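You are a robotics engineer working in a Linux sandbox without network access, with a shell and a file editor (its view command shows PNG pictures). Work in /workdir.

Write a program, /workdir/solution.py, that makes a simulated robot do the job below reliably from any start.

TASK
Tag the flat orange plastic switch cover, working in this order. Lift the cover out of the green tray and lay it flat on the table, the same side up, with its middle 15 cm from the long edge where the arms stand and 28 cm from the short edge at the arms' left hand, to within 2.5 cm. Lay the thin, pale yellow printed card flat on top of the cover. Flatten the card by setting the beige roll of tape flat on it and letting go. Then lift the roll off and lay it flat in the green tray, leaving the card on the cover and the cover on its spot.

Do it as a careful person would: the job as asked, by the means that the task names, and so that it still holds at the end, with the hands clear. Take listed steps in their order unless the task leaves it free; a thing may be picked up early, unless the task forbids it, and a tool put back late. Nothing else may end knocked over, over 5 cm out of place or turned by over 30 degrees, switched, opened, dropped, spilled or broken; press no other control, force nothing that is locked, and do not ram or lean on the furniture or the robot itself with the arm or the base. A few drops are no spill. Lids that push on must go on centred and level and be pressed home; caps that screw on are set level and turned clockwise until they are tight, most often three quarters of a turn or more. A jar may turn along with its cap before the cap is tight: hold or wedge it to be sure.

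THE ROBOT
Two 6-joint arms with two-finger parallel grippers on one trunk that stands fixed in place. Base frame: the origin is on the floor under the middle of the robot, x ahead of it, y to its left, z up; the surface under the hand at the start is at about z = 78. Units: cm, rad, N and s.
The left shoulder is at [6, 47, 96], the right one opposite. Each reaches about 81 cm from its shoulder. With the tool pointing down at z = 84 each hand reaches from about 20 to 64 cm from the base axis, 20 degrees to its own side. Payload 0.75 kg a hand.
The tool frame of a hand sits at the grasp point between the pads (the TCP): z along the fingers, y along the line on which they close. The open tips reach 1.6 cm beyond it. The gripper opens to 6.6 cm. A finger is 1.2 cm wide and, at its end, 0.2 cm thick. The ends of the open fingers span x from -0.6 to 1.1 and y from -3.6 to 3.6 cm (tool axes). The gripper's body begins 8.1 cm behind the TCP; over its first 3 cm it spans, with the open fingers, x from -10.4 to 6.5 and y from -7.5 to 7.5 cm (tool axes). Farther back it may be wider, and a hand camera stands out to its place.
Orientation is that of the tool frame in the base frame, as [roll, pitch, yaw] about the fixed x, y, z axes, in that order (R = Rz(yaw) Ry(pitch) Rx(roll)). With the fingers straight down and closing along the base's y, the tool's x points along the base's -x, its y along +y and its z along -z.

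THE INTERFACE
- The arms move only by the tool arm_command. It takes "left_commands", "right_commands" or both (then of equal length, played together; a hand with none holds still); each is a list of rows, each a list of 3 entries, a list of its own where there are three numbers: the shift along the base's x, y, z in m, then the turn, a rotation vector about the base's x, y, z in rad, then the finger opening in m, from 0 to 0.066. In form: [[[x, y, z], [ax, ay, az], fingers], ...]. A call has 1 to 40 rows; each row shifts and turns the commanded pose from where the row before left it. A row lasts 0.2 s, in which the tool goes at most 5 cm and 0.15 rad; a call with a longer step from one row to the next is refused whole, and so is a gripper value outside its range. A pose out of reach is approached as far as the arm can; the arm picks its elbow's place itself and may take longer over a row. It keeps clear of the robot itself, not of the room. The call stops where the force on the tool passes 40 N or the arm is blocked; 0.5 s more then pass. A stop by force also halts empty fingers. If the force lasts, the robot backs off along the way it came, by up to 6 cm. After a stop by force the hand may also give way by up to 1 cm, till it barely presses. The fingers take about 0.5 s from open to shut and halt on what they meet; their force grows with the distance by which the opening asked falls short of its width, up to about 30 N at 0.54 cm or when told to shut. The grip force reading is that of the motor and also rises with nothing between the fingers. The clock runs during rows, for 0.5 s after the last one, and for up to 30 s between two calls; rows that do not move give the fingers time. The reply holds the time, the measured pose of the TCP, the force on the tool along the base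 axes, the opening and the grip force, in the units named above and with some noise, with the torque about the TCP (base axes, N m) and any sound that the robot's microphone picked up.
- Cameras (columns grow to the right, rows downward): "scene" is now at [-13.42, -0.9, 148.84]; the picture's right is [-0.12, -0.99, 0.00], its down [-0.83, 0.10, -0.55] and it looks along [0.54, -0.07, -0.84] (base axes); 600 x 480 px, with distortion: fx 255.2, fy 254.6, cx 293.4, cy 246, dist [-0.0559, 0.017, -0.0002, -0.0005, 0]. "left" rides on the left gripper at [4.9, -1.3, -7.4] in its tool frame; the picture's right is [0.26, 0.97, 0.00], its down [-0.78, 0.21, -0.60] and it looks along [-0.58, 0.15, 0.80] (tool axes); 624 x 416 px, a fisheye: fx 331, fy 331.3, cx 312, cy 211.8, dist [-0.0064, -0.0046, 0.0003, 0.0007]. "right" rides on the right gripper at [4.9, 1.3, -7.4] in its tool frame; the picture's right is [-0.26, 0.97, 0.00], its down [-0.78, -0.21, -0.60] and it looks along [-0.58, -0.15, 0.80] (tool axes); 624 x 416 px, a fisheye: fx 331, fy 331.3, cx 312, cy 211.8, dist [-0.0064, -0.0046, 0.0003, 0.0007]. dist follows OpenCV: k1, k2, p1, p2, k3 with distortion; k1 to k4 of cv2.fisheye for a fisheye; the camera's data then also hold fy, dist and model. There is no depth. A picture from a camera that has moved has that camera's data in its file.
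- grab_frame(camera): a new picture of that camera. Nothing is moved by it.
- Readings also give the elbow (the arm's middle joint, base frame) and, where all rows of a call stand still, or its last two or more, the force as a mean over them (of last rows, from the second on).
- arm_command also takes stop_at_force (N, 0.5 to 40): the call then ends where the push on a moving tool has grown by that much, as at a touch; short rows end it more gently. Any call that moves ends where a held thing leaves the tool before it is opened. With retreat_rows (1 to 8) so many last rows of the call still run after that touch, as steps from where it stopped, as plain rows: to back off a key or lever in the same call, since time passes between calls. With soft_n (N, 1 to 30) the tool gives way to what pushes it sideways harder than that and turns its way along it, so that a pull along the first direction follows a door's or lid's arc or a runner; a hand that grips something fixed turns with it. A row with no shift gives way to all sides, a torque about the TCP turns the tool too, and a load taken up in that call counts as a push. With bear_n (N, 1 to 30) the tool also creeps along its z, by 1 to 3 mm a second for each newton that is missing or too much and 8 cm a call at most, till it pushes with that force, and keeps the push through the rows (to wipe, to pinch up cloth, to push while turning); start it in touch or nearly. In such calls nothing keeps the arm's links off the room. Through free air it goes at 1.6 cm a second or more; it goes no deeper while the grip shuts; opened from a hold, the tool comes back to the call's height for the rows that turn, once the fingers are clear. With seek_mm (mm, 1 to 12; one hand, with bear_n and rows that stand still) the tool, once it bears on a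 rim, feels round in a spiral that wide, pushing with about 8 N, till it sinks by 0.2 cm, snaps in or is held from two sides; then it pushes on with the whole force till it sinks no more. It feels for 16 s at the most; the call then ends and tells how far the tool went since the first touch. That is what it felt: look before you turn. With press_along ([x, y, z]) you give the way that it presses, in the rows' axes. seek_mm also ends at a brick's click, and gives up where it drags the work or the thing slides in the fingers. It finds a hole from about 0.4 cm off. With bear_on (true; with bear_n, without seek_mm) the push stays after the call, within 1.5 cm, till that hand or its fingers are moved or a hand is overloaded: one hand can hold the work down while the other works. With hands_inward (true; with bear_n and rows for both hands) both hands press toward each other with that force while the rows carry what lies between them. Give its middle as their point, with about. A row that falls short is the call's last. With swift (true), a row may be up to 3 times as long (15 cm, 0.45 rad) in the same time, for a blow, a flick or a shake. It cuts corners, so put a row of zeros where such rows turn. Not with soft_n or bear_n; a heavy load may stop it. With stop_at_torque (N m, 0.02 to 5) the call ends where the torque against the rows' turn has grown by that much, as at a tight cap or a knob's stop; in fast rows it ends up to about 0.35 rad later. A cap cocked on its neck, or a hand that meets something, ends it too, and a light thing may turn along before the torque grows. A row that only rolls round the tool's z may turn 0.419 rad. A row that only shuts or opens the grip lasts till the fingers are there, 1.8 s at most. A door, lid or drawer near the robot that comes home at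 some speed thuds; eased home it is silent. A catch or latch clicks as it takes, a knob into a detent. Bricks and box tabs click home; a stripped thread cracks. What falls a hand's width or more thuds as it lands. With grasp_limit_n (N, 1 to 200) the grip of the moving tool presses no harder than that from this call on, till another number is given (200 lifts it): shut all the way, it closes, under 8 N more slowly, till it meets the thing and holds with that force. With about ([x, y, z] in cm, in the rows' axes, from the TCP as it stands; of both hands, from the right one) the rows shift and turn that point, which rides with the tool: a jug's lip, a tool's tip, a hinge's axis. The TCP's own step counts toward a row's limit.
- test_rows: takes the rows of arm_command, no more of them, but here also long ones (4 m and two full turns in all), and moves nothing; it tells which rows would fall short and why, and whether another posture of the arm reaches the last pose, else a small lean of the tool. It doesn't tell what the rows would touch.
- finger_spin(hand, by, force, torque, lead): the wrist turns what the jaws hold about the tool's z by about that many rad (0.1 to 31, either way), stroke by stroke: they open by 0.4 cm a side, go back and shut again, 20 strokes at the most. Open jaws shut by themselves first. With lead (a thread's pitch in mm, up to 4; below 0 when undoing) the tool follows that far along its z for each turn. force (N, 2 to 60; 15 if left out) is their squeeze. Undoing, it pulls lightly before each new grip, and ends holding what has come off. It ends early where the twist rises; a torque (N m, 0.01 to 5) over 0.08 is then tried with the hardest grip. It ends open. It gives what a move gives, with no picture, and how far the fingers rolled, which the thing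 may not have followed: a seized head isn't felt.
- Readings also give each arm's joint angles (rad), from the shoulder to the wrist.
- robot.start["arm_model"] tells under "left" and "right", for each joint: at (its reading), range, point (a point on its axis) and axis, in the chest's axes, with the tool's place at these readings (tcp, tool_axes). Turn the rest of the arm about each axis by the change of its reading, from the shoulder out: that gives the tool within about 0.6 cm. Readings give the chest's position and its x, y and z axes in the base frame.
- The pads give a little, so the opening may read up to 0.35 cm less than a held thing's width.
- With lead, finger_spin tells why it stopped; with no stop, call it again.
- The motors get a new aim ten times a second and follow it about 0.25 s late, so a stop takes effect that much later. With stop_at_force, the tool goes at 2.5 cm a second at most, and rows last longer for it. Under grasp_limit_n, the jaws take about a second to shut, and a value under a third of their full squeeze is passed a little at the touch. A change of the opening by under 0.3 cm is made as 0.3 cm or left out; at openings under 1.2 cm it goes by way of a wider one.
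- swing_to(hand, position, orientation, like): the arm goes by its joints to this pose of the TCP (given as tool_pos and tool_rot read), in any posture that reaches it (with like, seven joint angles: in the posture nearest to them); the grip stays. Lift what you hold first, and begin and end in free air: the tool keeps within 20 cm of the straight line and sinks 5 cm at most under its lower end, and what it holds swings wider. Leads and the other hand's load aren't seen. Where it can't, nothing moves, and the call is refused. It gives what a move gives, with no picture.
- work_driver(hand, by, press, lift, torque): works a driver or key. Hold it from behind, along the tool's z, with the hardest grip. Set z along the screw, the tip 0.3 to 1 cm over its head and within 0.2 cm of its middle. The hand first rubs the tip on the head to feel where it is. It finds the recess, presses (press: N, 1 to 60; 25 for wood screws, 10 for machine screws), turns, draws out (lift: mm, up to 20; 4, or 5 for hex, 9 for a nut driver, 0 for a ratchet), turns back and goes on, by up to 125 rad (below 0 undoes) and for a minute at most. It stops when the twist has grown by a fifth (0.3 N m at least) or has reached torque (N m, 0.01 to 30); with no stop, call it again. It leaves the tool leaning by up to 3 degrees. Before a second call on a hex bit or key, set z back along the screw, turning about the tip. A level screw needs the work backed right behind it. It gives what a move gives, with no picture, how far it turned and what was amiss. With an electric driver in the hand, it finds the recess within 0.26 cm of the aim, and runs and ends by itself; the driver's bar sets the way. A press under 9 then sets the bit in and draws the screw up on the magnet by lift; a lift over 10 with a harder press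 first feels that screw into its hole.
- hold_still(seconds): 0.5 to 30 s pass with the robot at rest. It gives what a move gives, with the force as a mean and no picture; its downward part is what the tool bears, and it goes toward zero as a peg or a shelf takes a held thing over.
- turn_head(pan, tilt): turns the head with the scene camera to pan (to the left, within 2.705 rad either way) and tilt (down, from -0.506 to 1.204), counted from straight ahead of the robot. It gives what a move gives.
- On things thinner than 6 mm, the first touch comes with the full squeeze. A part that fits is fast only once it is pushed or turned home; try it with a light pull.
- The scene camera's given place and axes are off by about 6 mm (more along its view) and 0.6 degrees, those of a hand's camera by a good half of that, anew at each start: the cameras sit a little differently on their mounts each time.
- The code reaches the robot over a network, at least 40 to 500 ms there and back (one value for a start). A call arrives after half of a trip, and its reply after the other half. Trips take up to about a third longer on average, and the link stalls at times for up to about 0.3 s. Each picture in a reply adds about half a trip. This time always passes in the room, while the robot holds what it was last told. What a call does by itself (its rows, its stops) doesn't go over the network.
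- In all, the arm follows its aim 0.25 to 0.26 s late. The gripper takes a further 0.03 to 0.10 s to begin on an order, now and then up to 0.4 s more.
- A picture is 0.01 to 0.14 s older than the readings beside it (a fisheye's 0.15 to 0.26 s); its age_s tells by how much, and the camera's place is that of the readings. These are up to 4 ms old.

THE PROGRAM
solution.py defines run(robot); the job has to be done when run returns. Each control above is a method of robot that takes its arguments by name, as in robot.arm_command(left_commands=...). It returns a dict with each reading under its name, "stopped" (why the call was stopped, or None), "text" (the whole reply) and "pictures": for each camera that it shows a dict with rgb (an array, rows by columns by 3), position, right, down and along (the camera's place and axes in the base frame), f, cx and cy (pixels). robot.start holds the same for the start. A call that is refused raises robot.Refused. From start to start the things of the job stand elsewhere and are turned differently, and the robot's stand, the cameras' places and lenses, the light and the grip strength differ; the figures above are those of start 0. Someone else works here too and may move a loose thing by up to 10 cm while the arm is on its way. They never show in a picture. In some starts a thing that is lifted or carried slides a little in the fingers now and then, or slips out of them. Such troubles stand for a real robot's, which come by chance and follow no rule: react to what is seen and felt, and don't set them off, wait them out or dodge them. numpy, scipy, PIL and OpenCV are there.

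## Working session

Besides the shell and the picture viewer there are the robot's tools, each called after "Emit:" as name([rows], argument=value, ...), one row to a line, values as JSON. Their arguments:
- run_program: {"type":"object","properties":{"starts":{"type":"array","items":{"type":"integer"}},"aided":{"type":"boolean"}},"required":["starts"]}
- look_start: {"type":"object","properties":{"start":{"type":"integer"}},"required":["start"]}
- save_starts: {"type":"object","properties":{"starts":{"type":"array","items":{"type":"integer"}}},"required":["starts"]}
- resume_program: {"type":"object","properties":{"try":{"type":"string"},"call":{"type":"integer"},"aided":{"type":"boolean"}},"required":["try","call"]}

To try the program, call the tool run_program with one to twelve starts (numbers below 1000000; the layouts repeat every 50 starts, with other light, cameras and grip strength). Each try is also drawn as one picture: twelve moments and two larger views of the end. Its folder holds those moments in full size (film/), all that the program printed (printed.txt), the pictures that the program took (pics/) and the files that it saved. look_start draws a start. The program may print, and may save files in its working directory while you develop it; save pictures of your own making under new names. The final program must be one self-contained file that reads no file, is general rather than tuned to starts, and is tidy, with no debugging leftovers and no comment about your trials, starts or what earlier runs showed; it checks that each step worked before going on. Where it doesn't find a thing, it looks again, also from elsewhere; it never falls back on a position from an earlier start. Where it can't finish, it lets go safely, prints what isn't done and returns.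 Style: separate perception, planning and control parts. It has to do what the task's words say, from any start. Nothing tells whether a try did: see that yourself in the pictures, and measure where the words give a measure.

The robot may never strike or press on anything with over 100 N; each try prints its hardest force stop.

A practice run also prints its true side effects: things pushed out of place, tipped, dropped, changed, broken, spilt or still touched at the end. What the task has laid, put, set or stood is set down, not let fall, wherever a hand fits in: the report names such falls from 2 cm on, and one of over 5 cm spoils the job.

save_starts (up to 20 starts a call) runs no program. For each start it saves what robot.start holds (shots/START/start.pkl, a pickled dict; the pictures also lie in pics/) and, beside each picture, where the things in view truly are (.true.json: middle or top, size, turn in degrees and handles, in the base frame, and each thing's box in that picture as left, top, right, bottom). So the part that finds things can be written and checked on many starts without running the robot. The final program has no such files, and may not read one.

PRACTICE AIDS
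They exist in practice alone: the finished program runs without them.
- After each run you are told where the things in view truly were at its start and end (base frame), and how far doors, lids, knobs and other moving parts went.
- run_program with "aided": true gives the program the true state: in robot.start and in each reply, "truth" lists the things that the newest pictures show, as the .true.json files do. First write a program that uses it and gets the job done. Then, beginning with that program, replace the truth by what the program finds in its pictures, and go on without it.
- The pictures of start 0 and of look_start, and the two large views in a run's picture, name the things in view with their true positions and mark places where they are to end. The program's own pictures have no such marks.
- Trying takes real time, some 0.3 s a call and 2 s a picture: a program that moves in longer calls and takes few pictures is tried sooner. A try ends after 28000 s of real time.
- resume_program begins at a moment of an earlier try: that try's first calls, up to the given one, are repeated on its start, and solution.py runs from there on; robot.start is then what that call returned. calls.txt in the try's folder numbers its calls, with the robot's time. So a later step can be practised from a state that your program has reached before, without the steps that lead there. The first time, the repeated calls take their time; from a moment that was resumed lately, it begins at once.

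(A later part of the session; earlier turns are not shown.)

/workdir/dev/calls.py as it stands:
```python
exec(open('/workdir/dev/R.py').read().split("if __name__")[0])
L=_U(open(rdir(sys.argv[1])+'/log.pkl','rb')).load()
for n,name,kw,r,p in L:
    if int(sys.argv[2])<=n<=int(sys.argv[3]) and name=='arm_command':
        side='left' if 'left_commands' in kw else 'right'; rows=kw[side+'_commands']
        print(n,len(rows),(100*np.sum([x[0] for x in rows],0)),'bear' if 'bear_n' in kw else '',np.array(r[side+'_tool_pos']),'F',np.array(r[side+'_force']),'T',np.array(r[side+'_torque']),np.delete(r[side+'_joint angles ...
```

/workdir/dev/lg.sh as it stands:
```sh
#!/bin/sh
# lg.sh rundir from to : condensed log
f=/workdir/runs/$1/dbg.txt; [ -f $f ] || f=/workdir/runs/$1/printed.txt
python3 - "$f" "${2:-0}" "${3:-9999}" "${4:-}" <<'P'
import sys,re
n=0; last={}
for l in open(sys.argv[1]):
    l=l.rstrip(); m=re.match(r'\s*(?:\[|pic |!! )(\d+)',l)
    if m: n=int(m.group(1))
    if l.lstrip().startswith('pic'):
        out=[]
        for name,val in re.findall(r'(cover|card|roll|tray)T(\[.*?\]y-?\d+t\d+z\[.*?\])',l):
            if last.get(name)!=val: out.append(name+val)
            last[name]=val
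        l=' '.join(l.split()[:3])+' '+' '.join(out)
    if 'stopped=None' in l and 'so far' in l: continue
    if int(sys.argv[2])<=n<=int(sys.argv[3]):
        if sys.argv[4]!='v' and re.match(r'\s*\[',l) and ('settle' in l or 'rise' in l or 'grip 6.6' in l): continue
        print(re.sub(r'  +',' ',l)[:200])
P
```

Emit:
run_program(starts=[74,75,76,77,78,79,100,101,102,103,104,105], aided=true)

```text
start 74: the program ran to its end; ended at 306 s after 151 calls; force stops 0; side effects: none; picture: runs/033_start74/film.png
truly, at the start (base frame, cm): blank switch cover middle [52.2, -30.0, 79.7], turned 0.0 degrees; moulder table top [50.0, -25.0, 78.0], turned 0.0 degrees; head route card middle [52.2, 9.2, 78.0], turned 5.0 degrees; tape roll middle [35.9, 7.3, 80.4], turned -87.0 degrees; moulder good tray top [52.2, -30.0, 78.8], turned 0.0 degrees; moulder good tray middle [52.2, -30.0, 81.0], turned 0.0 degrees; measuring jug middle [55.2, -55.0, 85.2], turned 90.0 degrees
truly, at the end (base frame, cm): blank switch cover middle [44.9, -2.6, 78.9], turned 60.0 degrees; moulder table top [50.0, -25.0, 78.0], turned 0.0 degrees; head route card middle [43.6, -2.2, 79.8], turned 74.0 degrees; tape roll middle [52.7, -29.9, 81.2], turned -71.0 degrees; moulder good tray top [52.2, -30.0, 78.8], turned 0.0 degrees; measuring jug middle [55.2, -55.0, 85.2], turned 90.0 degrees; moulder good tray middle [52.2, -30.0, 81.0], turned 0.0 degrees
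Done.

start 75: the program ran to its end; ended at 325 s after 182 calls; force stops 0; side effects: none; picture: runs/033_start75/film.png
truly, at the start (base frame, cm): blank switch cover middle [50.0, -19.7, 79.7], turned 0.0 degrees; moulder table top [55.0, -10.0, 78.0], turned 0.0 degrees; head route card middle [70.9, 26.8, 78.0], turned 70.0 degrees; tape roll middle [43.8, 25.1, 80.4], turned -81.0 degrees; moulder good tray top [50.0, -19.7, 78.8], turned 0.0 degrees; moulder good tray middle [50.0, -19.7, 81.0], turned 0.0 degrees; measuring jug middle [53.0, -44.6, 85.2], turned 90.0 degrees
truly, at the end (base frame, cm): blank switch cover middle [50.6, 11.4, 78.9], turned 120.0 degrees; moulder table top [55.0, -10.0, 78.0], turned 0.0 degrees; head route card middle [49.8, 10.9, 79.8], turned 117.0 degrees; tape roll middle [50.5, -19.0, 81.2], turned -75.0 degrees; moulder good tray top [50.0, -19.7, 78.8], turned 0.0 degrees; measuring jug middle [53.0, -44.6, 85.2], turned 90.0 degrees
Done.

start 76: the program ran to its end; ended at 227 s after 136 calls; force stops 0; side effects: none; picture: runs/033_start76/film.png
truly, at the start (base frame, cm): blank switch cover middle [50.5, -30.0, 79.7], turned 0.0 degrees; moulder table top [50.0, -25.0, 78.0], turned 0.0 degrees; head route card middle [65.0, 17.2, 78.0], turned -95.0 degrees; tape roll middle [52.4, 8.6, 80.4], turned 77.0 degrees; moulder good tray top [50.5, -30.0, 78.8], turned 0.0 degrees; moulder good tray middle [50.5, -30.0, 81.0], turned 0.0 degrees; measuring jug middle [53.5, -55.0, 85.2], turned 90.0 degrees
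truly, at the end (base frame, cm): blank switch cover middle [44.7, -2.8, 78.9], turned 1.0 degrees; moulder table top [50.0, -25.0, 78.0], turned 0.0 degrees; head route card middle [45.1, -1.9, 79.8], turned -19.0 degrees; tape roll middle [50.6, -30.5, 81.2], turned 77.0 degrees; moulder good tray top [50.5, -30.0, 78.8], turned 0.0 degrees; measuring jug middle [53.5, -55.0, 85.2], turned 90.0 degrees; moulder good tray middle [50.5, -30.0, 81.0], turned 0.0 degrees
Done.

start 77: the program ran to its end; ended at 251 s after 132 calls; force stops 0; side effects: none; picture: runs/033_start77/film.png
truly, at the start (base frame, cm): blank switch cover middle [50.0, -35.0, 79.7], turned 0.0 degrees; moulder table top [55.0, -25.0, 78.0], turned 0.0 degrees; head route card middle [60.2, 12.6, 78.0], turned 135.0 degrees; tape roll middle [41.0, 8.4, 80.4], turned -11.0 degrees; moulder good tray top [50.0, -35.0, 78.8], turned 0.0 degrees; moulder good tray middle [50.0, -35.0, 81.0], turned 0.0 degrees
truly, at the end (base frame, cm): blank switch cover middle [50.6, -2.5, 78.9], turned 30.0 degrees; moulder table top [55.0, -25.0, 78.0], turned 0.0 degrees; head route card middle [50.0, -2.1, 79.8], turned -167.0 degrees; tape roll middle [50.1, -35.0, 81.2], turned 14.0 degrees; moulder good tray top [50.0, -35.0, 78.8], turned 0.0 degrees; measuring jug middle [53.0, -59.9, 85.2], turned 90.0 degrees; moulder good tray middle [50.0, -35.0, 81.0], turned 0.0 degrees
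Done.

start 78: the program ran to its end; ended at 243 s after 134 calls; force stops 0; side effects: none; picture: runs/033_start78/film.png
truly, at the start (base frame, cm): blank switch cover middle [50.6, -30.0, 79.7], turned 0.0 degrees; moulder table top [50.0, -25.0, 78.0], turned 0.0 degrees; head route card middle [64.7, 16.7, 78.0], turned -152.0 degrees; tape roll middle [39.4, 10.1, 80.4], turned -153.0 degrees; moulder good tray top [50.6, -30.0, 78.8], turned 0.0 degrees; moulder good tray middle [50.6, -30.0, 81.0], turned 0.0 degrees; measuring jug middle [53.6, -55.0, 85.2], turned 90.0 degrees
truly, at the end (base frame, cm): blank switch cover middle [44.7, -1.9, 78.9], turned 45.0 degrees; moulder table top [50.0, -25.0, 78.0], turned 0.0 degrees; head route card middle [45.0, -2.4, 79.8], turned -88.0 degrees; tape roll middle [51.4, -30.4, 81.2], turned -145.0 degrees; moulder good tray top [50.6, -30.0, 78.8], turned 0.0 degrees; measuring jug middle [53.6, -55.0, 85.2], turned 90.0 degrees; moulder good tray middle [50.6, -30.0, 81.0], turned 0.0 degrees
Done.

start 79: the program ran to its end; ended at 249 s after 134 calls; force stops 0; side effects: none; picture: runs/033_start79/film.png
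truly, at the start (base frame, cm): blank switch cover middle [42.0, -30.0, 79.7], turned 0.0 degrees; moulder table top [50.0, -25.0, 78.0], turned 0.0 degrees; head route card middle [56.1, 19.5, 78.0], turned 178.0 degrees; tape roll middle [35.3, 13.5, 80.4], turned 156.0 degrees; moulder good tray top [42.0, -30.0, 78.8], turned 0.0 degrees; moulder good tray middle [42.0, -30.0, 81.0], turned 0.0 degrees; measuring jug middle [45.0, -55.0, 85.2], turned 90.0 degrees
truly, at the end (base frame, cm): blank switch cover middle [44.4, -2.6, 78.9], turned 45.0 degrees; moulder table top [50.0, -25.0, 78.0], turned 0.0 degrees; head route card middle [44.5, -2.7, 79.8], turned -139.0 degrees; tape roll middle [41.5, -29.9, 81.2], turned 173.0 degrees; moulder good tray top [42.0, -30.0, 78.8], turned 0.0 degrees; measuring jug middle [45.0, -55.0, 85.2], turned 90.0 degrees; moulder good tray middle [42.0, -30.0, 81.0], turned 0.0 degrees
Done.

start 100: the program ran to its end; ended at 231 s after 133 calls; force stops 0; side effects: none; picture: runs/033_start100/film.png
truly, at the start (base frame, cm): blank switch cover middle [52.9, -35.0, 79.7], turned 0.0 degrees; moulder table top [55.0, -30.0, 78.0], turned 0.0 degrees; head route card middle [63.1, 14.9, 78.0], turned 21.0 degrees; tape roll middle [45.8, 12.5, 80.4], turned 174.0 degrees; moulder good tray top [52.9, -35.0, 78.8], turned 0.0 degrees; moulder good tray middle [52.9, -35.0, 81.0], turned 0.0 degrees; measuring jug middle [55.9, -60.0, 85.2], turned 90.0 degrees
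truly, at the end (base frame, cm): blank switch cover middle [49.6, -7.7, 78.9], turned 60.0 degrees; moulder table top [55.0, -30.0, 78.0], turned 0.0 degrees; head route card middle [49.3, -8.2, 79.8], turned 70.0 degrees; tape roll middle [52.8, -34.6, 81.2], turned 125.0 degrees; moulder good tray top [52.9, -35.0, 78.8], turned 0.0 degrees; measuring jug middle [55.9, -60.0, 85.2], turned 90.0 degrees; moulder good tray middle [52.9, -35.0, 81.0], turned 0.0 degrees
Done.

start 101: the program ran to its end; ended at 255 s after 144 calls; force stops 0; side effects: none; picture: runs/033_start101/film.png
truly, at the start (base frame, cm): blank switch cover middle [45.0, -39.3, 79.7], turned 0.0 degrees; moulder table top [50.0, -30.0, 78.0], turned 0.0 degrees; head route card middle [58.6, 14.2, 78.0], turned -90.0 degrees; tape roll middle [35.6, 3.9, 80.4], turned 37.0 degrees; moulder good tray top [45.0, -39.3, 78.8], turned 0.0 degrees; moulder good tray middle [45.0, -39.3, 81.0], turned 0.0 degrees; measuring jug middle [48.0, -64.2, 85.2], turned 90.0 degrees
truly, at the end (base frame, cm): blank switch cover middle [45.4, -8.2, 78.9], turned -48.0 degrees; moulder table top [50.0, -30.0, 78.0], turned 0.0 degrees; head route card middle [45.2, -8.0, 79.8], turned -22.0 degrees; tape roll middle [45.8, -39.0, 81.2], turned 40.0 degrees; moulder good tray top [45.0, -39.3, 78.8], turned 0.0 degrees; measuring jug middle [48.0, -64.2, 85.2], turned 90.0 degrees; moulder good tray middle [45.0, -39.3, 81.0], turned 0.0 degrees
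Setback: the right hand doesn't see the roll where it was | Done.

start 102: the program ran to its end; ended at 1337 s after 602 calls; force stops 0; side effects: none; picture: runs/033_start102/film.png
truly, at the start (base frame, cm): blank switch cover middle [47.9, -30.0, 79.7], turned 0.0 degrees; moulder table top [50.0, -25.0, 78.0], turned 0.0 degrees; head route card middle [53.1, 17.6, 78.0], turned 103.0 degrees; tape roll middle [38.7, 13.7, 80.4], turned -118.0 degrees; moulder good tray top [47.9, -30.0, 78.8], turned 0.0 degrees; moulder good tray middle [47.9, -30.0, 81.0], turned 0.0 degrees; measuring jug middle [50.9, -55.0, 85.2], turned 90.0 degrees
truly, at the end (base frame, cm): blank switch cover middle [45.1, -3.0, 78.9], turned 2.0 degrees; moulder table top [50.0, -25.0, 78.0], turned 0.0 degrees; head route card middle [60.0, -9.2, 78.0], turned 174.0 degrees; tape roll middle [37.0, 18.8, 80.4], turned -108.0 degrees; moulder good tray top [47.9, -30.0, 78.8], turned 0.0 degrees; measuring jug middle [50.9, -55.0, 85.2], turned 90.0 degrees; moulder good tray middle [47.9, -30.0, 81.0], turned 0.0 degrees
Setback: a place is out of the left arm's reach | Not done: lay the card flat on the cover; flatten the card with the ro

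start 103: the program ran to its end; ended at 296 s after 161 calls; force stops 0; side effects: none; picture: runs/033_start103/film.png
truly, at the start (base frame, cm): blank switch cover middle [41.9, -30.0, 79.7], turned 0.0 degrees; moulder table top [50.0, -25.0, 78.0], turned 0.0 degrees; head route card middle [57.7, 18.3, 78.0], turned -43.0 degrees; tape roll middle [35.7, 14.7, 80.4], turned -13.0 degrees; moulder good tray top [41.9, -30.0, 78.8], turned 0.0 degrees; moulder good tray middle [41.9, -30.0, 81.0], turned 0.0 degrees
truly, at the end (base frame, cm): blank switch cover middle [44.4, -2.5, 78.9], turned 31.0 degrees; moulder table top [50.0, -25.0, 78.0], turned 0.0 degrees; head route card middle [44.7, -1.9, 79.8], turned -4.0 degrees; tape roll middle [41.7, -29.8, 81.2], turned 16.0 degrees; moulder good tray top [41.9, -30.0, 78.8], turned 0.0 degrees; measuring jug middle [44.9, -55.0, 85.2], turned 90.0 degrees; moulder good tray middle [41.9, -30.0, 81.0], turned 0.0 degrees
Done.

start 104: the program ran to its end; ended at 302 s after 169 calls; force stops 0; side effects: none; picture: runs/033_start104/film.png
truly, at the start (base frame, cm): blank switch cover middle [52.2, -35.0, 79.7], turned 0.0 degrees; moulder table top [50.0, -30.0, 78.0], turned 0.0 degrees; head route card middle [61.8, 15.0, 78.0], turned -9.0 degrees; tape roll middle [40.2, 9.4, 80.4], turned 128.0 degrees; moulder good tray top [52.2, -35.0, 78.8], turned 0.0 degrees; moulder good tray middle [52.2, -35.0, 81.0], turned 0.0 degrees; measuring jug middle [55.2, -60.0, 85.2], turned 90.0 degrees
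truly, at the end (base frame, cm): blank switch cover middle [45.3, -8.3, 78.9], turned 29.0 degrees; moulder table top [50.0, -30.0, 78.0], turned 0.0 degrees; head route card middle [45.4, -7.4, 79.8], turned 33.0 degrees; tape roll middle [51.9, -36.1, 81.2], turned 107.0 degrees; moulder good tray top [52.2, -36.3, 78.8], turned 1.0 degrees; measuring jug middle [55.2, -60.0, 85.2], turned 90.0 degrees; moulder good tray middle [52.2, -36.3, 81.0], turned 1.0 degrees
Setback: the right arm was stopped: stopped in row 9 (right hand): the | Setback: the right arm was stopped: stopped in row 7 (right hand): the | Done.

start 105: the program ran to its end; ended at 218 s after 131 calls; force stops 0; side effects: none; picture: runs/033_start105/film.png
truly, at the start (base frame, cm): blank switch cover middle [47.5, -30.0, 79.7], turned 0.0 degrees; moulder table top [50.0, -25.0, 78.0], turned 0.0 degrees; head route card middle [60.4, 19.2, 78.0], turned 171.0 degrees; tape roll middle [41.5, 9.0, 80.4], turned -179.0 degrees; moulder good tray top [47.5, -30.0, 78.8], turned 0.0 degrees; moulder good tray middle [47.5, -30.0, 81.0], turned 0.0 degrees
truly, at the end (base frame, cm): blank switch cover middle [44.1, -2.8, 78.9], turned 48.0 degrees; moulder table top [50.0, -25.0, 78.0], turned 0.0 degrees; head route card middle [44.1, -3.4, 79.8], turned -143.0 degrees; tape roll middle [47.2, -29.9, 81.2], turned 177.0 degrees; moulder good tray top [47.5, -30.0, 78.8], turned 0.0 degrees; measuring jug middle [50.5, -55.0, 85.2], turned 90.0 degrees; moulder good tray middle [47.5, -30.0, 81.0], turned 0.0 degrees
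Done.
```

```bash
cd /workdir; python3 dev/chk.py 'runs/033*' | cut -c1-220; dev/lg.sh 033_start102 28 175 | cut -c1-220 | grep -v "^pic [0-9]* \(left\|scene\|right\) *$" | head -130
```

```text
 [29 t40] r at[45.32 -2.94 80.43] w5.89 touch_down F [4.16, 6.89, 7.54]
 [31 t44] r at[42.88 -2.95 86.2 ] w6.59 put err[ 0.05 0.06 -0.54][-0.3 0.4 -0.3]
pic 34 scene cover[44.8, -2.6, 78.9]y2t0z[78.0, 79.8]
SURVEY corner [29.89 25.92 78. ]y-1 tray[ 17.83 -54.77 0. ]y-0 cover[ 14.74 -27.57 0. ]y2 card[23.16 -7.38 0. ]y-76 roll[ 8.75 -11.38 0. ]y-2
STEP move_card
PINCH None
DRAG 7.9 (array([0.04, 4.22, 0. ]), np.float64(10.0))
DRAG 7.9 (array([0.04, 4.22, 0. ]), np.float64(10.0))
 [36 t60] l at[49.31 20.82 86.34] w6.59 swing_to err[-0.1 0.3 -1.07][0.7 1.2 0.1] q [ 0.54 0.54 1.47 0. 0.99 -0.01]
 locate card exp [52.99 18.33 78. ]y-77 -> [52.86 17.27 78. ]y-77 lean[1.1 1.7 1.7] rise-0.10 vis0.80 m1.00 odd0.5
 inspect card rel [ 0.01 -0.09 0. ][ 0. -0. -0.3] vis0.78 m1.00 odd0.1
 [39 t64] l at[52.05 15.52 84. ] w0.00 slide err[ 0.06 -0.17 -0.16][-0. -0.2 -0.1]
 [40 t65] l at[51.77 15.65 81.09] w0.00 slide err[-0.22 -0.04 -0.07][-0.1 0. 0.1]
 [42 t70] l at[51.97 15.62 79.75] w0.00 touch_down F [5.03, -3.71, 9.28]
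pic 43 left card[53.2, 17.5, 78.0]y103t0z[78.0, 78.0]
 overlap 0.97
 [47 t77] l at[51.98 19.85 79.75] w0.00 rub [0.04 4.22 0. ]
pic 48 left card[53.2, 21.7, 78.0]y103t0z[78.0, 78.0]
 overlap 0.38
 overlap 0.97
pic 52 scene card[52.9, 21.8, 78.0]y103t0z[78.0, 78.0]
SURVEY corner [29.63 25.94 78. ]y-0 tray[ 18.1 -54.8 0. ]y-0 cover[ 15.05 -27.6 0. ]y2 card[23.24 -3.18 0. ]y-77 roll[ 9.04 -11.4 0. ]y-4
STEP move_card
PINCH az-80 dip8 grip[-6.22 1.76 0. ] cost6.9
DRAG 7.4 (array([-1.24, 0.03, 0. ]), np.float64(10.0))
 [56 t98] l at[45.58 33.4 86.54] w6.58 swing_to err[-1.81 -0.13 1.49][-0.1 1.3 3.4] q [-0.16 0.64 2.06 -1.57 -1.41 2.04]
 locate card exp [52.84 22.56 78. ]y-77 -> [51.4 21.36 78. ]y-77 lean[0.6 2.9 0.3] rise-1.03 vis0.95 m0.96 odd1.2
 inspect card rel [ 0.01 -0.02 0. ][ 0. 0. -0.3] vis1.00 m0.99 odd0.1
 locate card exp [51.4 21.36 78. ]y-77 -> [51.53 21.87 78. ]y-77 lean[2.5 2.2 1.3] rise-0.91 vis0.82 m0.97 odd0.9
 [63 t106] l at[52.04 27.86 79.95] w1.39 take_card err[ 0.17 0. -0.06][0.1 0. 0.4]
 [64 t107] l at[52.01 27.87 79.84] w0.00 grip 0.0 13.8
LAY az0 dip22-32 r12.9 card[43.24 -1.79 79.8 ]y3 cover[44.44 -1.79 78. ]y2 cost4.8
 [65 t113] l at[38.25 -1.98 90.5 ] w0.00 carry_card err[ 0.47 0.31 -0.38][ 3.2 0.2 -0.6]
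pic 66 scene card[44.1, -4.4, 87.2]y-179t33z[83.6, 90.7]
 inspect card rel None nofit
 locate cover exp [44.44 -1.79 78. ]y2 -> [44.42 -1.81 78. ]y2 lean[-3.7 0.8 -1.1] rise0.20 vis0.78 m1.00 odd0.8
LAY az0 dip22-32 r12.9 card[43.22 -1.81 79.8 ]y3 cover[44.42 -1.81 78. ]y2 cost4.8
 [68 t116] l at[37.92 -0.29 87.13] w0.00 lay_card err[0.06 0.15 0.04][-0.3 0.3 -0. ]
 [70 t120] l at[37.16 -0.61 82.01] w0.62 lay_card err[-0.06 -0.17 0.17][-0.2 -0.2 0.1]
 [71 t123] l at[38.63 -0.51 82.44] w6.59 lay_card err[-0.03 -0.07 -0.11][-0.3 0. 0.5]
 [72 t125] l at[35.96 -0.63 82.2 ] w6.59 lay_card err[ 0.33 -0.1 -0.24][0.2 0.2 0.2]
 [73 t126] l at[33.86 -0.72 88.04] w6.59 lay_card err[-0.1 -0.07 -0.16][-0.1 -0. 0. ]
pic 76 scene cover[45.2, -2.9, 78.9]y1t0z[78.0, 79.8] card[44.4, -3.0, 79.8]y-178t0z[79.8, 79.8]
SURVEY corner [29.73 26.04 78. ]y-0 tray[ 18. -54.89 0. ]y-0 cover[ 15.05 -27.6 0. ]y2 card[ 14.52 -28.21 1.8 ]y2 roll[ 8.92 -11.5 0. ]y-1
STEP flatten_card
LEG roll left tilt20lo [38.55 14.46 78. ]y-1 -> [44.27 -1.99 79.8 ]y-15
 [80 t142] l at[33.07 14.7 89.76] w6.59 swing_to err[ 0.28 0.1 -1.58][ 1. 1.9 -0.1] q [ 1. 0.23 1.87 -0.35 0.91 1.17]
 locate roll exp [38.55 14.46 78. ]y-1 -> [38.09 12.79 78. ]y-1 lean[2. 0.6 0. ] rise0.09 vis0.80 m1.00 odd0.5
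 inspect roll rel None vis0.40 m1.00 odd0.0
 [83 t145] l at[35.91 17.45 88.23] w4.41 pick err[-0.1 -0.04 0.11][-0.2 0.1 0.2]
 locate roll exp [38.09 12.79 78. ]y-1 -> [37.95 13.04 78. ]y-1 lean[ 1.9 0.7 -0. ] rise0.04 vis0.59 m0.92 odd0.3
 [86 t149] l at[38.31 17.99 80.76] w4.41 pick err[-0.17 0.31 -0.19][0.4 0.1 0.3]
 [87 t150] l at[38.52 17.61 80.92] w4.41 pick err[ 0.04 -0.07 -0.03][ 0. 0. -0.1]
 [88 t152] l at[38.57 17.55 80.94] w1.67 grip 0.0 31.1
 [89 t154] l at[38.45 17.65 84.88] w1.67 carry err[-0.12 0.1 -0.36][ 0.4 0.5 -0.2]
pic 90 left roll[38.3, 14.0, 84.3]y-119t1z[81.9, 86.8]
 inspect roll rel [-0.19 0.43 0.04][ 0.1 -0.2 -0. ] vis0.35 m0.90 odd0.0
 [91 t159] l at[42.66 7.44 86.24] w1.53 carry err[ 0.01 0.09 -0.45][-0.2 0.1 0.4]
pic 92 left card[43.7, -11.2, 78.0]y-177t0z[78.0, 78.0] roll[42.5, 3.7, 84.4]y-119t10z[80.9, 87.9]
 inspect roll rel [ 1.04 -0.15 -1.35][ -1.5 -10.1 -0. ] vis0.42 m0.97 odd1.2
 [93 t162] l at[42.71 7.22 88.21] w1.53 carry err[ 0.05 -0.22 -0.45][ 0.3 0.4 -0. ]
pic 94 left roll[42.5, 3.5, 86.3]y-119t9z[82.8, 89.7]
 inspect roll rel [ 0. 0.01 -0.02][ 0. -0.1 0. ] vis0.43 m0.92 odd0.0
 [95 t167] l at[45.49 0.28 89.2 ] w1.53 carry err[ 0.3 -0.3 0.53][-1.2 -0.7 -0. ]
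pic 96 left roll[44.4, -3.2, 87.4]y-126t1z[84.8, 90.0]
 inspect roll rel [ 0.17 -0.07 -0.09][-1.7 -3.7 0. ] vis0.41 m0.78 odd0.5
pic 97 scene roll[44.4, -3.3, 87.4]y-126t1z[84.8, 90.0]
 inspect roll rel [-0.34 -0.29 -0. ][ 0. 0. -0.] vis0.61 m0.99 odd0.0
 [100 t177] l at[45.53 0.57 84.02] w1.53 touch_down F [4.93, -6.52, 3.76]
 [101 t178] l at[45.58 0.56 84.44] w4.42 grip 4.4 0.2
Setback: a place is out of the left arm's reach
pic 105 scene roll[44.2, -2.8, 82.2]y-127t0z[79.8, 84.6]
SURVEY corner [29.73 25.92 78. ]y-0 tray[ 17.87 -54.82 0. ]y-0 cover[ 15.53 -27.75 0. ]y2 card[ 13.89 -36.25 0. ]y3 roll[ 14.22 -27.91 1.8 ]y-1
STEP clear_roll
LEG roll left tilt20lo [43.77 -2.08 79.8 ]y-62 -> [63.68 18.7 78. ]y-60
LEG roll left tilt20lo [43.77 -2.08 79.8 ]y-62 -> [63.68 18.7 78. ]y-60
 [107 t193] l at[40.86 3.09 92.1 ] w6.59 swing_to err[-0.16 0.1 -1.04][0.7 0.7 0.2] q [ 0.87 0.55 1.28 0.08 0.99 -0.23]
 locate roll exp [43.77 -2.08 79.8 ]y-62 -> [43.79 -3.27 79.8 ]y-62 lean[1.4 1.1 0. ] rise-0.00 vis0.95 m0.96 odd0.4
 inspect roll rel [-0.19 -0.19 0. ][-0. -0. 0.] vis0.76 m0.86 odd0.0
 [110 t196] l at[38.72 -3.47 89.73] w4.42 pick err[ 0.06 0.09 -0.2 ][ 0.3 -0. 0.1]
 locate roll exp [43.79 -3.27 79.8 ]y-62 -> [43.92 -3.37 79.8 ]y-62 lean[1.5 1.1 0. ] rise-0.00 vis0.77 m0.86 odd0.2
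 [113 t202] l at[39.85 -5.95 82.68] w4.42 pick err[-0.19 0. -0.08][ 0. -0.1 -0.2]
 [114 t203] l at[39.85 -6.02 82.67] w1.58 grip 0.0 30.5
 [115 t205] l at[39.83 -6.17 85.81] w1.58 carry err[-0.02 -0.15 -1.06][0.2 0.2 0.1]
pic 116 left cover[45.1, -3.0, 78.9]y2t0z[78.0, 79.8] roll[43.6, -3.0, 85.4]y-124t0z[82.9, 87.8]
 inspect roll rel [-0.23 -0.32 0.04][ 0.2 0. -0. ] vis0.39 m0.88 odd0.0
 [117 t210] l at[47.97 1.95 86.97] w1.54 carry err[-0.09 -0.24 0.12][-0.4 0.1 -0.2]
pic 118 left roll[51.6, 4.9, 86.3]y-126t3z[83.4, 89.1]
 inspect roll rel [ 0.69 -0.16 -0.51][-3.3 -4.9 -0. ] vis0.44 m0.69 odd0.7
 [119 t216] l at[55.98 10.69 86.28] w1.53 carry err[-0.13 -0. 0.67][-1. -0.1 0.1]
pic 120 left roll[59.5, 13.6, 85.7]y-125t1z[83.2, 88.2]
 inspect roll rel [-0.43 0.1 0.48][ 2.8 2.3 -0. ] vis0.40 m0.80 odd0.5
 [121 t221] l at[60.36 14.66 84.88] w1.53 carry err[-0.01 -0.14 0.02][-0.1 0.2 -0.1]
pic 122 left roll[63.8, 17.5, 84.2]y-125t1z[81.7, 86.7]
 inspect roll rel [-0.02 0.01 -0.05][0.1 0. 0. ] vis0.40 m0.85 odd0.0
pic 123 scene roll[63.8, 17.5, 84.1]y-125t1z[81.6, 86.7]
 inspect roll rel [ 0.19 -0.5 -0. ][-0. 0. -0.] vis0.31 m1.00 odd0.0
 [126 t230] l at[60.71 15.27 81.13] w1.53 touch_down F [-11.83, 5.29, 5.63]
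 [127 t231] l at[60.74 15.27 80.98] w4.42 grip 4.4 0.1
 [128 t234] l at[59.72 17.01 87.08] w4.42 put err[ 0.08 -0.12 -0.56][0.3 0.5 0.1]
pic 131 scene roll[64.2, 18.1, 80.4]y-125t0z[78.0, 82.8]
SURVEY corner [29.63 25.92 78. ]y-0 tray[ 17.97 -54.82 0. ]y-0 cover[ 15.33 -27.95 0. ]y2 card[ 14. -36.2 0. ]y3 roll[34.47 -6.95 0. ]y-4
STEP move_card
PINCH None
DRAG inf None
DRAG inf None
SURVEY corner [29.73 25.92 78. ]y-0 tray[ 17.89 -54.82 0. ]y-0 cover[ 15.22 -27.95 0. ]y2 card[ 13.9 -36.2 0. ]y3 roll[34.37 -6.95 0. ]y-4
LEG roll left tilt20lo [64.05 18.75 78. ]y11 -> [36.68 18.88 78. ]y30
LEG roll left tilt20lo [64.05 18.75 78. ]y11 -> [36.68 18.88 78. ]y30
 [135 t247] l at[58.31 17.96 90.21] w6.59 swing_to err[-0.08 0.31 -1.14][ 1.1 0.8 -0.3] q [ 0.59 0.76 0.97 -0.26 1.16 0.85]
 locate roll exp [64.05 18.75 78. ]y11 -> [64.04 17.36 78. ]y11 lean[ 1.3 1.5 -0. ] rise-0.06 vis0.87 m1.00 odd0.2
 inspect roll rel [ 0.04 0.03 -0. ][ 0. -0. 0.] vis0.57 m1.00 odd0.0
 [138 t249] l at[60.84 21.35 88.11] w4.42 pick err[-0.17 -0.16 -0.02][-0.1 0.1 0.3]
 locate roll exp [64.04 17.36 78. ]y11 -> [63.85 17.58 78. ]y11 lean[ 1.1 1.8 -0. ] rise-0.09 vis0.55 m0.92 odd0.3
 [143 t256] l at[63.25 22.14 80.94] w4.42 pick err[-0.13 -0.08 -0.02][ 0.1 -0.2 -0.1]
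 [144 t258] l at[63.36 22.13 80.93] w2.04 grip 0.0 31.4
 [145 t260] l at[63.25 22.23 83.72] w2.04 carry err[-0.11 0.1 -1.21][0.7 1. 0.3]
pic 146 left roll[64.0, 18.2, 83.2]y-127t1z[80.6, 85.7]
 inspect roll rel None nofit
 [147 t265] l at[63.55 21.98 85.37] w2.04 carry err[ 0.3 -0.25 0.44][-0.5 -0.5 -0.1]
pic 148 left roll[64.3, 18.0, 84.8]y-127t1z[82.4, 87.3]
 inspect roll rel None nofit
 [149 t271] l at[52.23 22.02 86.36] w2.04 carry err[0.3 0.06 1.43][ 0.6 -1.3 -0. ]
pic 150 left roll[53.8, 18.3, 85.9]y-119t2z[83.2, 88.5]
 inspect roll rel None nofit
 [151 t277] l at[40.55 21.89 85.73] w2.04 carry err[ 0.15 -0.06 0.8 ][-0. -1. -0.]
pic 152 left roll[42.8, 18.5, 85.4]y-111t2z[82.7, 88.1]
 inspect roll rel None nofit
 [153 t283] l at[34.47 21.91 85.26] w2.04 carry err[-0.02 -0.01 0.33][ 0. -0.7 0.1]
pic 154 left roll[37.1, 18.7, 85.0]y-107t2z[82.4, 87.7]
```

```bash
cd /workdir && grep "pic \(76\|8[0-9]\|9[0-9]\) " runs/033_start102/dbg.txt | cut -c1-200; ls runs/033_start102; cat runs/033_start102/printed.txt | head; python3 dev/R.py 3 0.7 033_start102:76,82,90,92,97,105
```

```text
   pic 76 scene coverT[45.2, -2.9, 78.9]y1t0z[78.0, 79.8] cardT[44.4, -3.0, 79.8]y-178t0z[79.8, 79.8] rollT[38.7, 13.7, 80.4]y-118t0z[78.0, 82.8]
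   pic 81 left coverT[45.2, -2.9, 78.9]y1t0z[78.0, 79.8] cardT[44.4, -3.0, 79.8]y-178t0z[79.8, 79.8] rollT[38.7, 13.7, 80.4]y-118t0z[78.0, 82.8]
   pic 82 scene coverT[45.2, -2.9, 78.9]y1t0z[78.0, 79.8] cardT[44.4, -3.0, 79.8]y-178t0z[79.8, 79.8] rollT[38.7, 13.7, 80.4]y-118t0z[78.0, 82.8]
   pic 85 left coverT[45.2, -2.9, 78.9]y1t0z[78.0, 79.8] cardT[44.4, -3.0, 79.8]y-178t0z[79.8, 79.8] rollT[38.7, 13.7, 80.4]y-118t0z[78.0, 82.8]
   pic 90 left coverT[45.2, -2.9, 78.9]y1t0z[78.0, 79.8] cardT[44.4, -3.0, 79.8]y-178t0z[79.8, 79.8] rollT[38.3, 14.0, 84.3]y-119t1z[81.9, 86.8]
   pic 92 left coverT[45.2, -2.9, 78.9]y1t0z[78.0, 79.8] cardT[43.7, -11.2, 78.0]y-177t0z[78.0, 78.0] rollT[42.5, 3.7, 84.4]y-119t10z[80.9, 87.9]
   pic 94 left coverT[45.2, -2.9, 78.9]y1t0z[78.0, 79.8] cardT[43.7, -11.2, 78.0]y-177t0z[78.0, 78.0] rollT[42.5, 3.5, 86.3]y-119t9z[82.8, 89.7]
   pic 96 left coverT[45.2, -2.9, 78.9]y1t0z[78.0, 79.8] cardT[43.7, -11.2, 78.0]y-177t0z[78.0, 78.0] rollT[44.4, -3.2, 87.4]y-126t1z[84.8, 90.0]
   pic 97 scene coverT[45.2, -2.9, 78.9]y1t0z[78.0, 79.8] cardT[43.7, -11.2, 78.0]y-177t0z[78.0, 78.0] rollT[44.4, -3.3, 87.4]y-126t1z[84.8, 90.0]
calls.txt
dbg.txt
film
film.png
finds.pkl
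log.pkl
pics
printed.txt
solution.py
Setback: a place is out of the left arm's reach | Not done: lay the card flat on the cover; flatten the card with the ro
```

View /tmp/m.png

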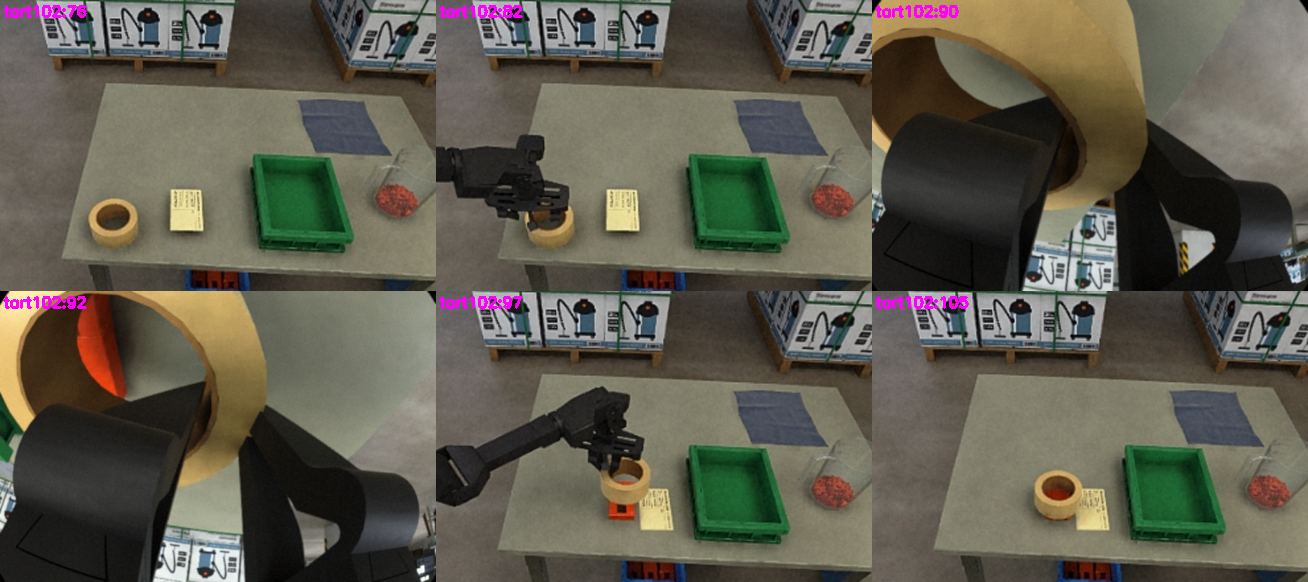

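```bash
cd /workdir && grep "^STEP\|^DRAG\|^SURVEY\|^Setback\|^Blocked\|^PINCH az" runs/033_start102/dbg.txt | cut -c1-190 | sed -n 20,75p
```

```text
SURVEY corner [29.73 25.92 78.  ]y-0 tray[ 17.89 -54.82   0.  ]y-0 cover[ 15.22 -27.95   0.  ]y2 card[ 13.9 -36.2   0. ]y3 roll[34.37 -6.95  0.  ]y-4
SURVEY corner [29.73 25.7  78.  ]y-0 tray[ 17.76 -54.64   0.  ]y-0 cover[ 15.17 -27.76   0.  ]y2 card[ 13.82 -36.02   0.  ]y3 roll[ 7.25 -6.12  0.  ]y2
STEP move_card
DRAG 21.5 (array([16.18, -0.07,  0.  ]), np.float64(22.0))
DRAG 21.5 (array([16.18, -0.07,  0.  ]), np.float64(22.0))
SURVEY corner [29.62 25.48 78.  ]y-0 tray[ 17.74 -54.46   0.  ]y-1 cover[ 15.19 -27.61   0.  ]y2 card[ 29.85 -35.93   0.  ]y3 roll[ 7.34 -5.9   0.  ]y2
STEP move_card
DRAG 18.5 (array([ 2.15, -0.  ,  0.  ]), np.float64(32.0))
DRAG 18.5 (array([ 2.15, -0.  ,  0.  ]), np.float64(32.0))
SURVEY corner [29.63 25.82 78.  ]y-0 tray[ 17.97 -54.72   0.  ]y-0 cover[ 15.31 -27.88   0.  ]y2 card[ 32.09 -36.23   0.  ]y2 roll[ 7.33 -6.21  0.  ]y4
STEP move_card
DRAG 19.2 (array([-2.09,  0.01,  0.  ]), np.float64(32.0))
DRAG 19.2 (array([-2.09,  0.01,  0.  ]), np.float64(32.0))
SURVEY corner [29.46 25.82 78.  ]y-0 tray[ 18.03 -54.76   0.  ]y-1 cover[ 15.41 -27.91   0.  ]y2 card[ 30.12 -36.44   0.  ]y2 roll[ 7.52 -6.23  0.  ]y2
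STEP move_card
DRAG 18.6 (array([ 1.88, -0.01,  0.  ]), np.float64(32.0))
DRAG 18.6 (array([ 1.88, -0.01,  0.  ]), np.float64(32.0))
SURVEY corner [29.73 25.82 78.  ]y-0 tray[ 17.87 -54.72   0.  ]y-0 cover[ 15.21 -27.88   0.  ]y2 card[ 31.84 -36.51   0.  ]y2 roll[ 7.26 -6.22  0.  ]y4
STEP move_card
DRAG 19.3 (array([-1.84,  0.01,  0.  ]), np.float64(32.0))
DRAG 19.3 (array([-1.84,  0.01,  0.  ]), np.float64(32.0))
SURVEY corner [29.63 25.7  78.  ]y-0 tray[ 17.86 -54.62   0.  ]y-0 cover[ 15.26 -27.79   0.  ]y2 card[ 29.96 -36.7    0.  ]y1 roll[ 7.32 -6.12  0.  ]y3
STEP move_card
DRAG 18.8 (array([ 2.04, -0.01,  0.  ]), np.float64(32.0))
DRAG 18.8 (array([ 2.04, -0.01,  0.  ]), np.float64(32.0))
SURVEY corner [29.62 25.48 78.  ]y-0 tray[ 17.74 -54.46   0.  ]y-1 cover[ 15.2  -27.61   0.  ]y2 card[ 31.65 -36.66   0.  ]y1 roll[ 7.33 -5.92  0.  ]y2
STEP move_card
DRAG 19.2 (array([-1.65,  0.  ,  0.  ]), np.float64(32.0))
DRAG 19.2 (array([-1.65,  0.  ,  0.  ]), np.float64(32.0))
SURVEY corner [29.46 25.7  78.  ]y-0 tray[ 17.9  -54.67   0.  ]y-1 cover[ 15.35 -27.82   0.  ]y2 card[ 30.19 -37.04   0.  ]y0 roll[ 7.49 -6.13  0.  ]y4
STEP move_card
DRAG 18.7 (array([ 1.81, -0.  ,  0.  ]), np.float64(32.0))
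DRAG 18.7 (array([ 1.81, -0.  ,  0.  ]), np.float64(32.0))
SURVEY corner [29.46 25.58 78.  ]y0 tray[ 17.78 -54.59   0.  ]y-1 cover[ 15.3  -27.73   0.  ]y2 card[ 31.75 -37.04   0.  ]y-0 roll[ 7.46 -6.03  0.  ]y4
STEP move_card
DRAG 19.3 (array([-1.75,  0.  ,  0.  ]), np.float64(32.0))
DRAG 19.3 (array([-1.75,  0.  ,  0.  ]), np.float64(32.0))
SURVEY corner [29.73 25.82 78.  ]y-0 tray[ 17.87 -54.71   0.  ]y-0 cover[ 15.23 -27.88   0.  ]y2 card[ 30.02 -37.2    0.  ]y-0 roll[ 7.24 -6.23  0.  ]y4
STEP move_card
DRAG 19.0 (array([ 1.98, -0.01,  0.  ]), np.float64(32.0))
DRAG 19.0 (array([ 1.98, -0.01,  0.  ]), np.float64(32.0))
SURVEY corner [29.62 25.48 78.  ]y-0 tray[ 17.75 -54.46   0.  ]y-1 cover[ 15.2 -27.6   0. ]y2 card[ 31.8  -37.12   0.  ]y-1 roll[ 7.32 -5.91  0.  ]y4
STEP move_card
DRAG 19.5 (array([-1.8,  0. ,  0. ]), np.float64(22.0))
DRAG 19.5 (array([-1.8,  0. ,  0. ]), np.float64(22.0))
SURVEY corner [29.47 26.16 78.  ]y-1 tray[ 18.26 -55.01   0.  ]y-0 cover[ 15.55 -28.19   0.  ]y2 card[ 30.27 -37.9    0.  ]y-1 roll[ 7.53 -6.55  0.  ]y5
STEP move_card
DRAG 19.1 (array([ 1.73, -0.02,  0.  ]), np.float64(22.0))
DRAG 19.1 (array([ 1.73, -0.02,  0.  ]), np.float64(22.0))
SURVEY corner [29.73 25.7  78.  ]y-0 tray[ 17.75 -54.63   0.  ]y-0 cover[ 15.16 -27.79   0.  ]y2 card[ 31.46 -37.53   0.  ]y-1 roll[ 7.24 -6.12  0.  ]y5
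STEP move_card
DRAG 18.9 (array([ 0.54, -0.  ,  0.  ]), np.float64(32.0))
DRAG 18.9 (array([ 0.54, -0.  ,  0.  ]), np.float64(32.0))
SURVEY corner [29.73 25.82 78.  ]y-0 tray[ 17.89 -54.71   0.  ]y-0 cover[ 15.21 -27.88   0.  ]y2 card[ 32.01 -37.61   0.  ]y-1 roll[ 7.25 -6.22  0.  ]y5
STEP move_card
DRAG 19.5 (array([-2.01,  0.01,  0.  ]), np.float64(22.0))
```

```bash
cd /workdir && python3 dev/calls.py 033_start102 95 103; echo; grep -n "Setback" runs/033_start104/dbg.txt runs/033_start101/dbg.txt | cut -c1-200; dev/lg.sh 033_start104 0 62 | cut -c1-200 | grep -v "^pic [0-9]* \(left\|scene\|right\) *$" | head -70
```

```text
95 6 [ 2.44 -6.74 -1.27]  [45.49  0.28 89.16] F [-20.2  27.3  -4.7] T [-0.22 -0.31 -0.04] [ 0.9   0.93  0.65 -0.11  1.38  0.65] 
98 3 [ 0.23  0.46 -3.66]  [45.56  0.54 85.5 ] F [-21.3  25.8  -4.5] T [-0.19 -0.37 -0.01] [ 0.9   1.08  0.47 -0.09  1.51  0.63] 
99 10 [0. 0. 0.] bear [45.55  0.56 83.97] F [ 17.8 -22.3   9. ] T [ 0.38  0.54 -0.02] [ 0.89  1.09  0.51 -0.09  1.46  0.63] 
100 5 [0. 0. 0.] bear [45.53  0.57 83.98] F [-0.9  0.4  1.8] T [-0.08 -0.01 -0.04] [ 0.89  1.08  0.52 -0.09  1.45  0.63] 
101 3 [0. 0. 0.]  [45.58  0.56 84.4 ] F [-19.2  24.6  -0.9] T [-0.28 -0.38 -0.06] [ 0.89  1.08  0.51 -0.09  1.46  0.63] 
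102 7 [-0.84  1.03 10.32]  [44.75  1.56 92.3 ] F [-2.6  3.3 -7.1] T [-0.32 -0.34  0.03] [ 0.9   0.97  0.46 -0.09  1.62  0.62] 
103 16 [-5.63 46.99 20.46]  [ 39.69  48.47 115.14] F [12.3 -0.3  9.2] T [0.01 0.35 0.02] [-0.06 -0.34  1.69  0.03  1.33 -0.01] 

runs/033_start104/dbg.txt:149:Setback: the right arm was stopped: stopped in row 9 (right hand): the held thing left the tool; the commanded pose is now the measured one
runs/033_start104/dbg.txt:171:Setback: the right arm was stopped: stopped in row 7 (right hand): the held thing left the tool; the commanded pose is now the measured one
runs/033_start101/dbg.txt:108:Setback: the right hand doesn't see the roll where it was
pic 4 scene cover[52.2, -35.0, 79.7]y0t0z[78.8, 80.6] card[61.8, 15.0, 78.0]y-9t0z[78.0, 78.0] roll[40.2, 9.4, 80.4]y128t0z[78.0, 82.8]
SURVEY corner [28.94 20.32 78. ]y-0 tray[ 22.37 -55.02 0. ]y0 cover[ 22.2 -55.15 0.8 ]y-1 card[31.55 -5.04 0. ]y-9 roll[ 10.31 -10.76 0. ]y-0
STEP lay_cover
LEG cover right tilt10lo [ 50.9 -34.93 78.8 ]y-1 -> [43.82 -7.74 78. ]y30
 [6 t11] r at[ 46.26 -35.13 89.44] w6.60 swing_to err[-0.45 -0.3 -0.57][-0.3 0.4 0.1] q [ 0.31 0.23 1.85 -0.07 0.9 0.38]
 locate cover exp [ 50.9 -34.93 78.8 ]y-1 -> [ 52.31 -34.76 78.8 ]y-1 lean[ 0.9 2.2 -1.7] rise-0.10 vis1.00 m1.00 odd0.5
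 inspect cover rel None vis0.45 m0.98 odd0.0
 [9 t13] r at[ 51.35 -34.61 85.91] w6.60 pick err[-0.32 0.14 -0.22][0.1 0.3 0.1]
 locate cover exp [ 52.31 -34.76 78.8 ]y-1 -> [ 52.24 -34.49 78.8 ]y-1 lean[ 0.7 2.6 -1.7] rise-0.09 vis0.69 m1.00 odd0.4
 locate cover exp [ 52.24 -34.49 78.8 ]y-1 -> [ 52.18 -34.48 78.8 ]y-1 lean[ 0.8 2.5 -1.7] rise-0.09 vis0.71 m1.00 odd0.1
 [15 t19] r at[ 52.46 -34.4 81.26] w6.60 pick err[-0. 0.09 0.35][ 0.1 -0.5 -0.6]
 [16 t20] r at[ 52.26 -34.44 80.71] w6.60 pick err[-0.2 0.05 -0.2 ][-0.1 0.2 0.1]
 [17 t22] r at[ 52.3 -34.43 80.71] w5.90 grip 0.0 21.8
 [18 t23] r at[ 52.21 -34.52 82.95] w5.90 carry err[-0.09 -0.09 -0.47][-0.3 0.6 0.1]
pic 19 right cover[52.1, -35.0, 81.9]y0t1z[80.9, 82.9]
 inspect cover rel [0.01 0.03 0.01][ 0.3 -0.3 0.2] vis0.60 m1.00 odd0.0
 [20 t26] r at[ 49.83 -23.8 88.72] w5.90 carry err[ 0.42 -0.18 0.28][ 0. -0.6 -0.3]
pic 21 right cover[49.8, -24.4, 87.7]y12t0z[86.8, 88.7]
 inspect cover rel [ 0.04 0. -0.05][-0.1 0. -0.2] vis0.60 m1.00 odd0.0
 [22 t29] r at[ 46.53 -13.08 82.73] w5.90 carry err[-0.2 -0.3 -0.22][-0.2 0.1 -0. ]
pic 23 right cover[46.6, -13.9, 81.8]y25t1z[80.8, 82.9]
 inspect cover rel [0.01 0.02 0.02][0.2 0.1 0. ] vis0.60 m1.00 odd0.0
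 [24 t31] r at[45.23 -7.25 82.76] w5.90 carry err[ 0.06 0.06 -0.2 ][0.1 0.1 0. ]
pic 25 right cover[45.4, -8.1, 81.9]y32t1z[80.8, 82.9]
 inspect cover rel [ 0.05 -0.03 -0. ][-0.1 -0. 0.1] vis0.60 m1.00 odd0.0
pic 26 scene cover[45.4, -8.1, 81.9]y32t1z[80.9, 82.9]
 inspect cover rel None nofit
 [29 t37] r at[45.18 -7.18 79.83] w5.90 touch_down F [0.59, -0.24, 8.59]
 [31 t41] r at[44.13 -7.95 86.13] w6.60 put err[ 0.04 -0.12 -0.54][-0.8 0.6 0.1]
pic 34 scene cover[45.4, -8.1, 78.9]y31t0z[78.0, 79.8]
SURVEY corner [28.94 20.32 78. ]y-0 tray[ 22.38 -55.02 0. ]y0 cover[ 15.41 -28.2 0. ]y32 card[31.54 -5.04 0. ]y-9 roll[ 10.31 -10.76 0. ]y3
STEP move_card
PINCH None
DRAG 8.7 (array([0.02, 3.74, 0. ]), np.float64(22.0))
DRAG 8.7 (array([0.02, 3.74, 0. ]), np.float64(22.0))
 [36 t59] l at[58.16 19.26 85.86] w6.60 swing_to err[-0.33 0.07 -1.41][0.7 1.8 0.2] q [ 0.48 0.71 1.21 0.03 0.87 -1.63]
 locate card exp [60.46 15.14 78. ]y-9 -> [61.78 14.8 78. ]y-9 lean[-1.2 0.5 -2.1] rise0.02 vis0.97 m1.00 odd0.3
 inspect card rel [ 0.02 -0.01 0. ][ 0. 0. -0.2] vis0.78 m1.00 odd0.0
 [39 t62] l at[60.01 13.56 83.81] w0.00 slide err[-0.01 0.35 -0.18][ 0.2 0. -0.4]
 [40 t64] l at[59.97 13.26 80.89] w0.00 slide err[-0.05 0.05 -0.1 ][ 0.5 0.2 -0. ]
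 [42 t68] l at[60.34 12.96 79.48] w0.00 touch_down F [-5.69, 4.25, 8.41]
pic 43 left card[62.0, 14.8, 78.0]y-9t0z[78.0, 78.0]
 overlap 0.94
 [47 t75] l at[60.32 16.72 79.48] w0.00 rub [0.02 3.74 0. ]
pic 48 left card[62.1, 18.6, 78.0]y-9t0z[78.0, 78.0]
 overlap 0.33
 overlap 0.94
pic 52 scene card[61.8, 18.7, 78.0]y-9t0z[78.0, 78.0]
SURVEY corner [28.8 20.2 78. ]y0 tray[ 22.28 -55. 0. ]y-0 cover[ 15.43 -28.14 0. ]y32 card[31.65 -1.38 0. ]y-9 roll[ 10.41 -10.69 0. ]y-10
STEP move_card
PINCH az-65 dip8 grip[-3.36 3.94 -0. ] cost7.9
DRAG 8.3 (array([-1.65, 0.08, 0. ]), np.float64(22.0))
 [56 t98] l at[47.37 27.07 86.12] w6.60 swing_to err[-1.48 -0.3 1.07][-0.2 1.5 2.8] q [ 0.07 0.61 2.18 -1.09 -1.25 1.91]
 locate card exp [60.45 18.82 78. ]y-9 -> [60.33 17.71 78. ]y-9 lean[ 0.8 -2.8 2.6] rise0.14 vis0.87 m1.00 odd0.7
 inspect card rel [0.02 0.01 0. ][ 0. 0. -0.2] vis1.00 m0.99 odd0.0
 locate card exp [60.33 17.71 78. ]y-9 -> [60.43 17.66 78. ]y-9 lean[ 0.7 -2.9 2. ] rise0.34 vis1.00 m0.97 odd0.4
```

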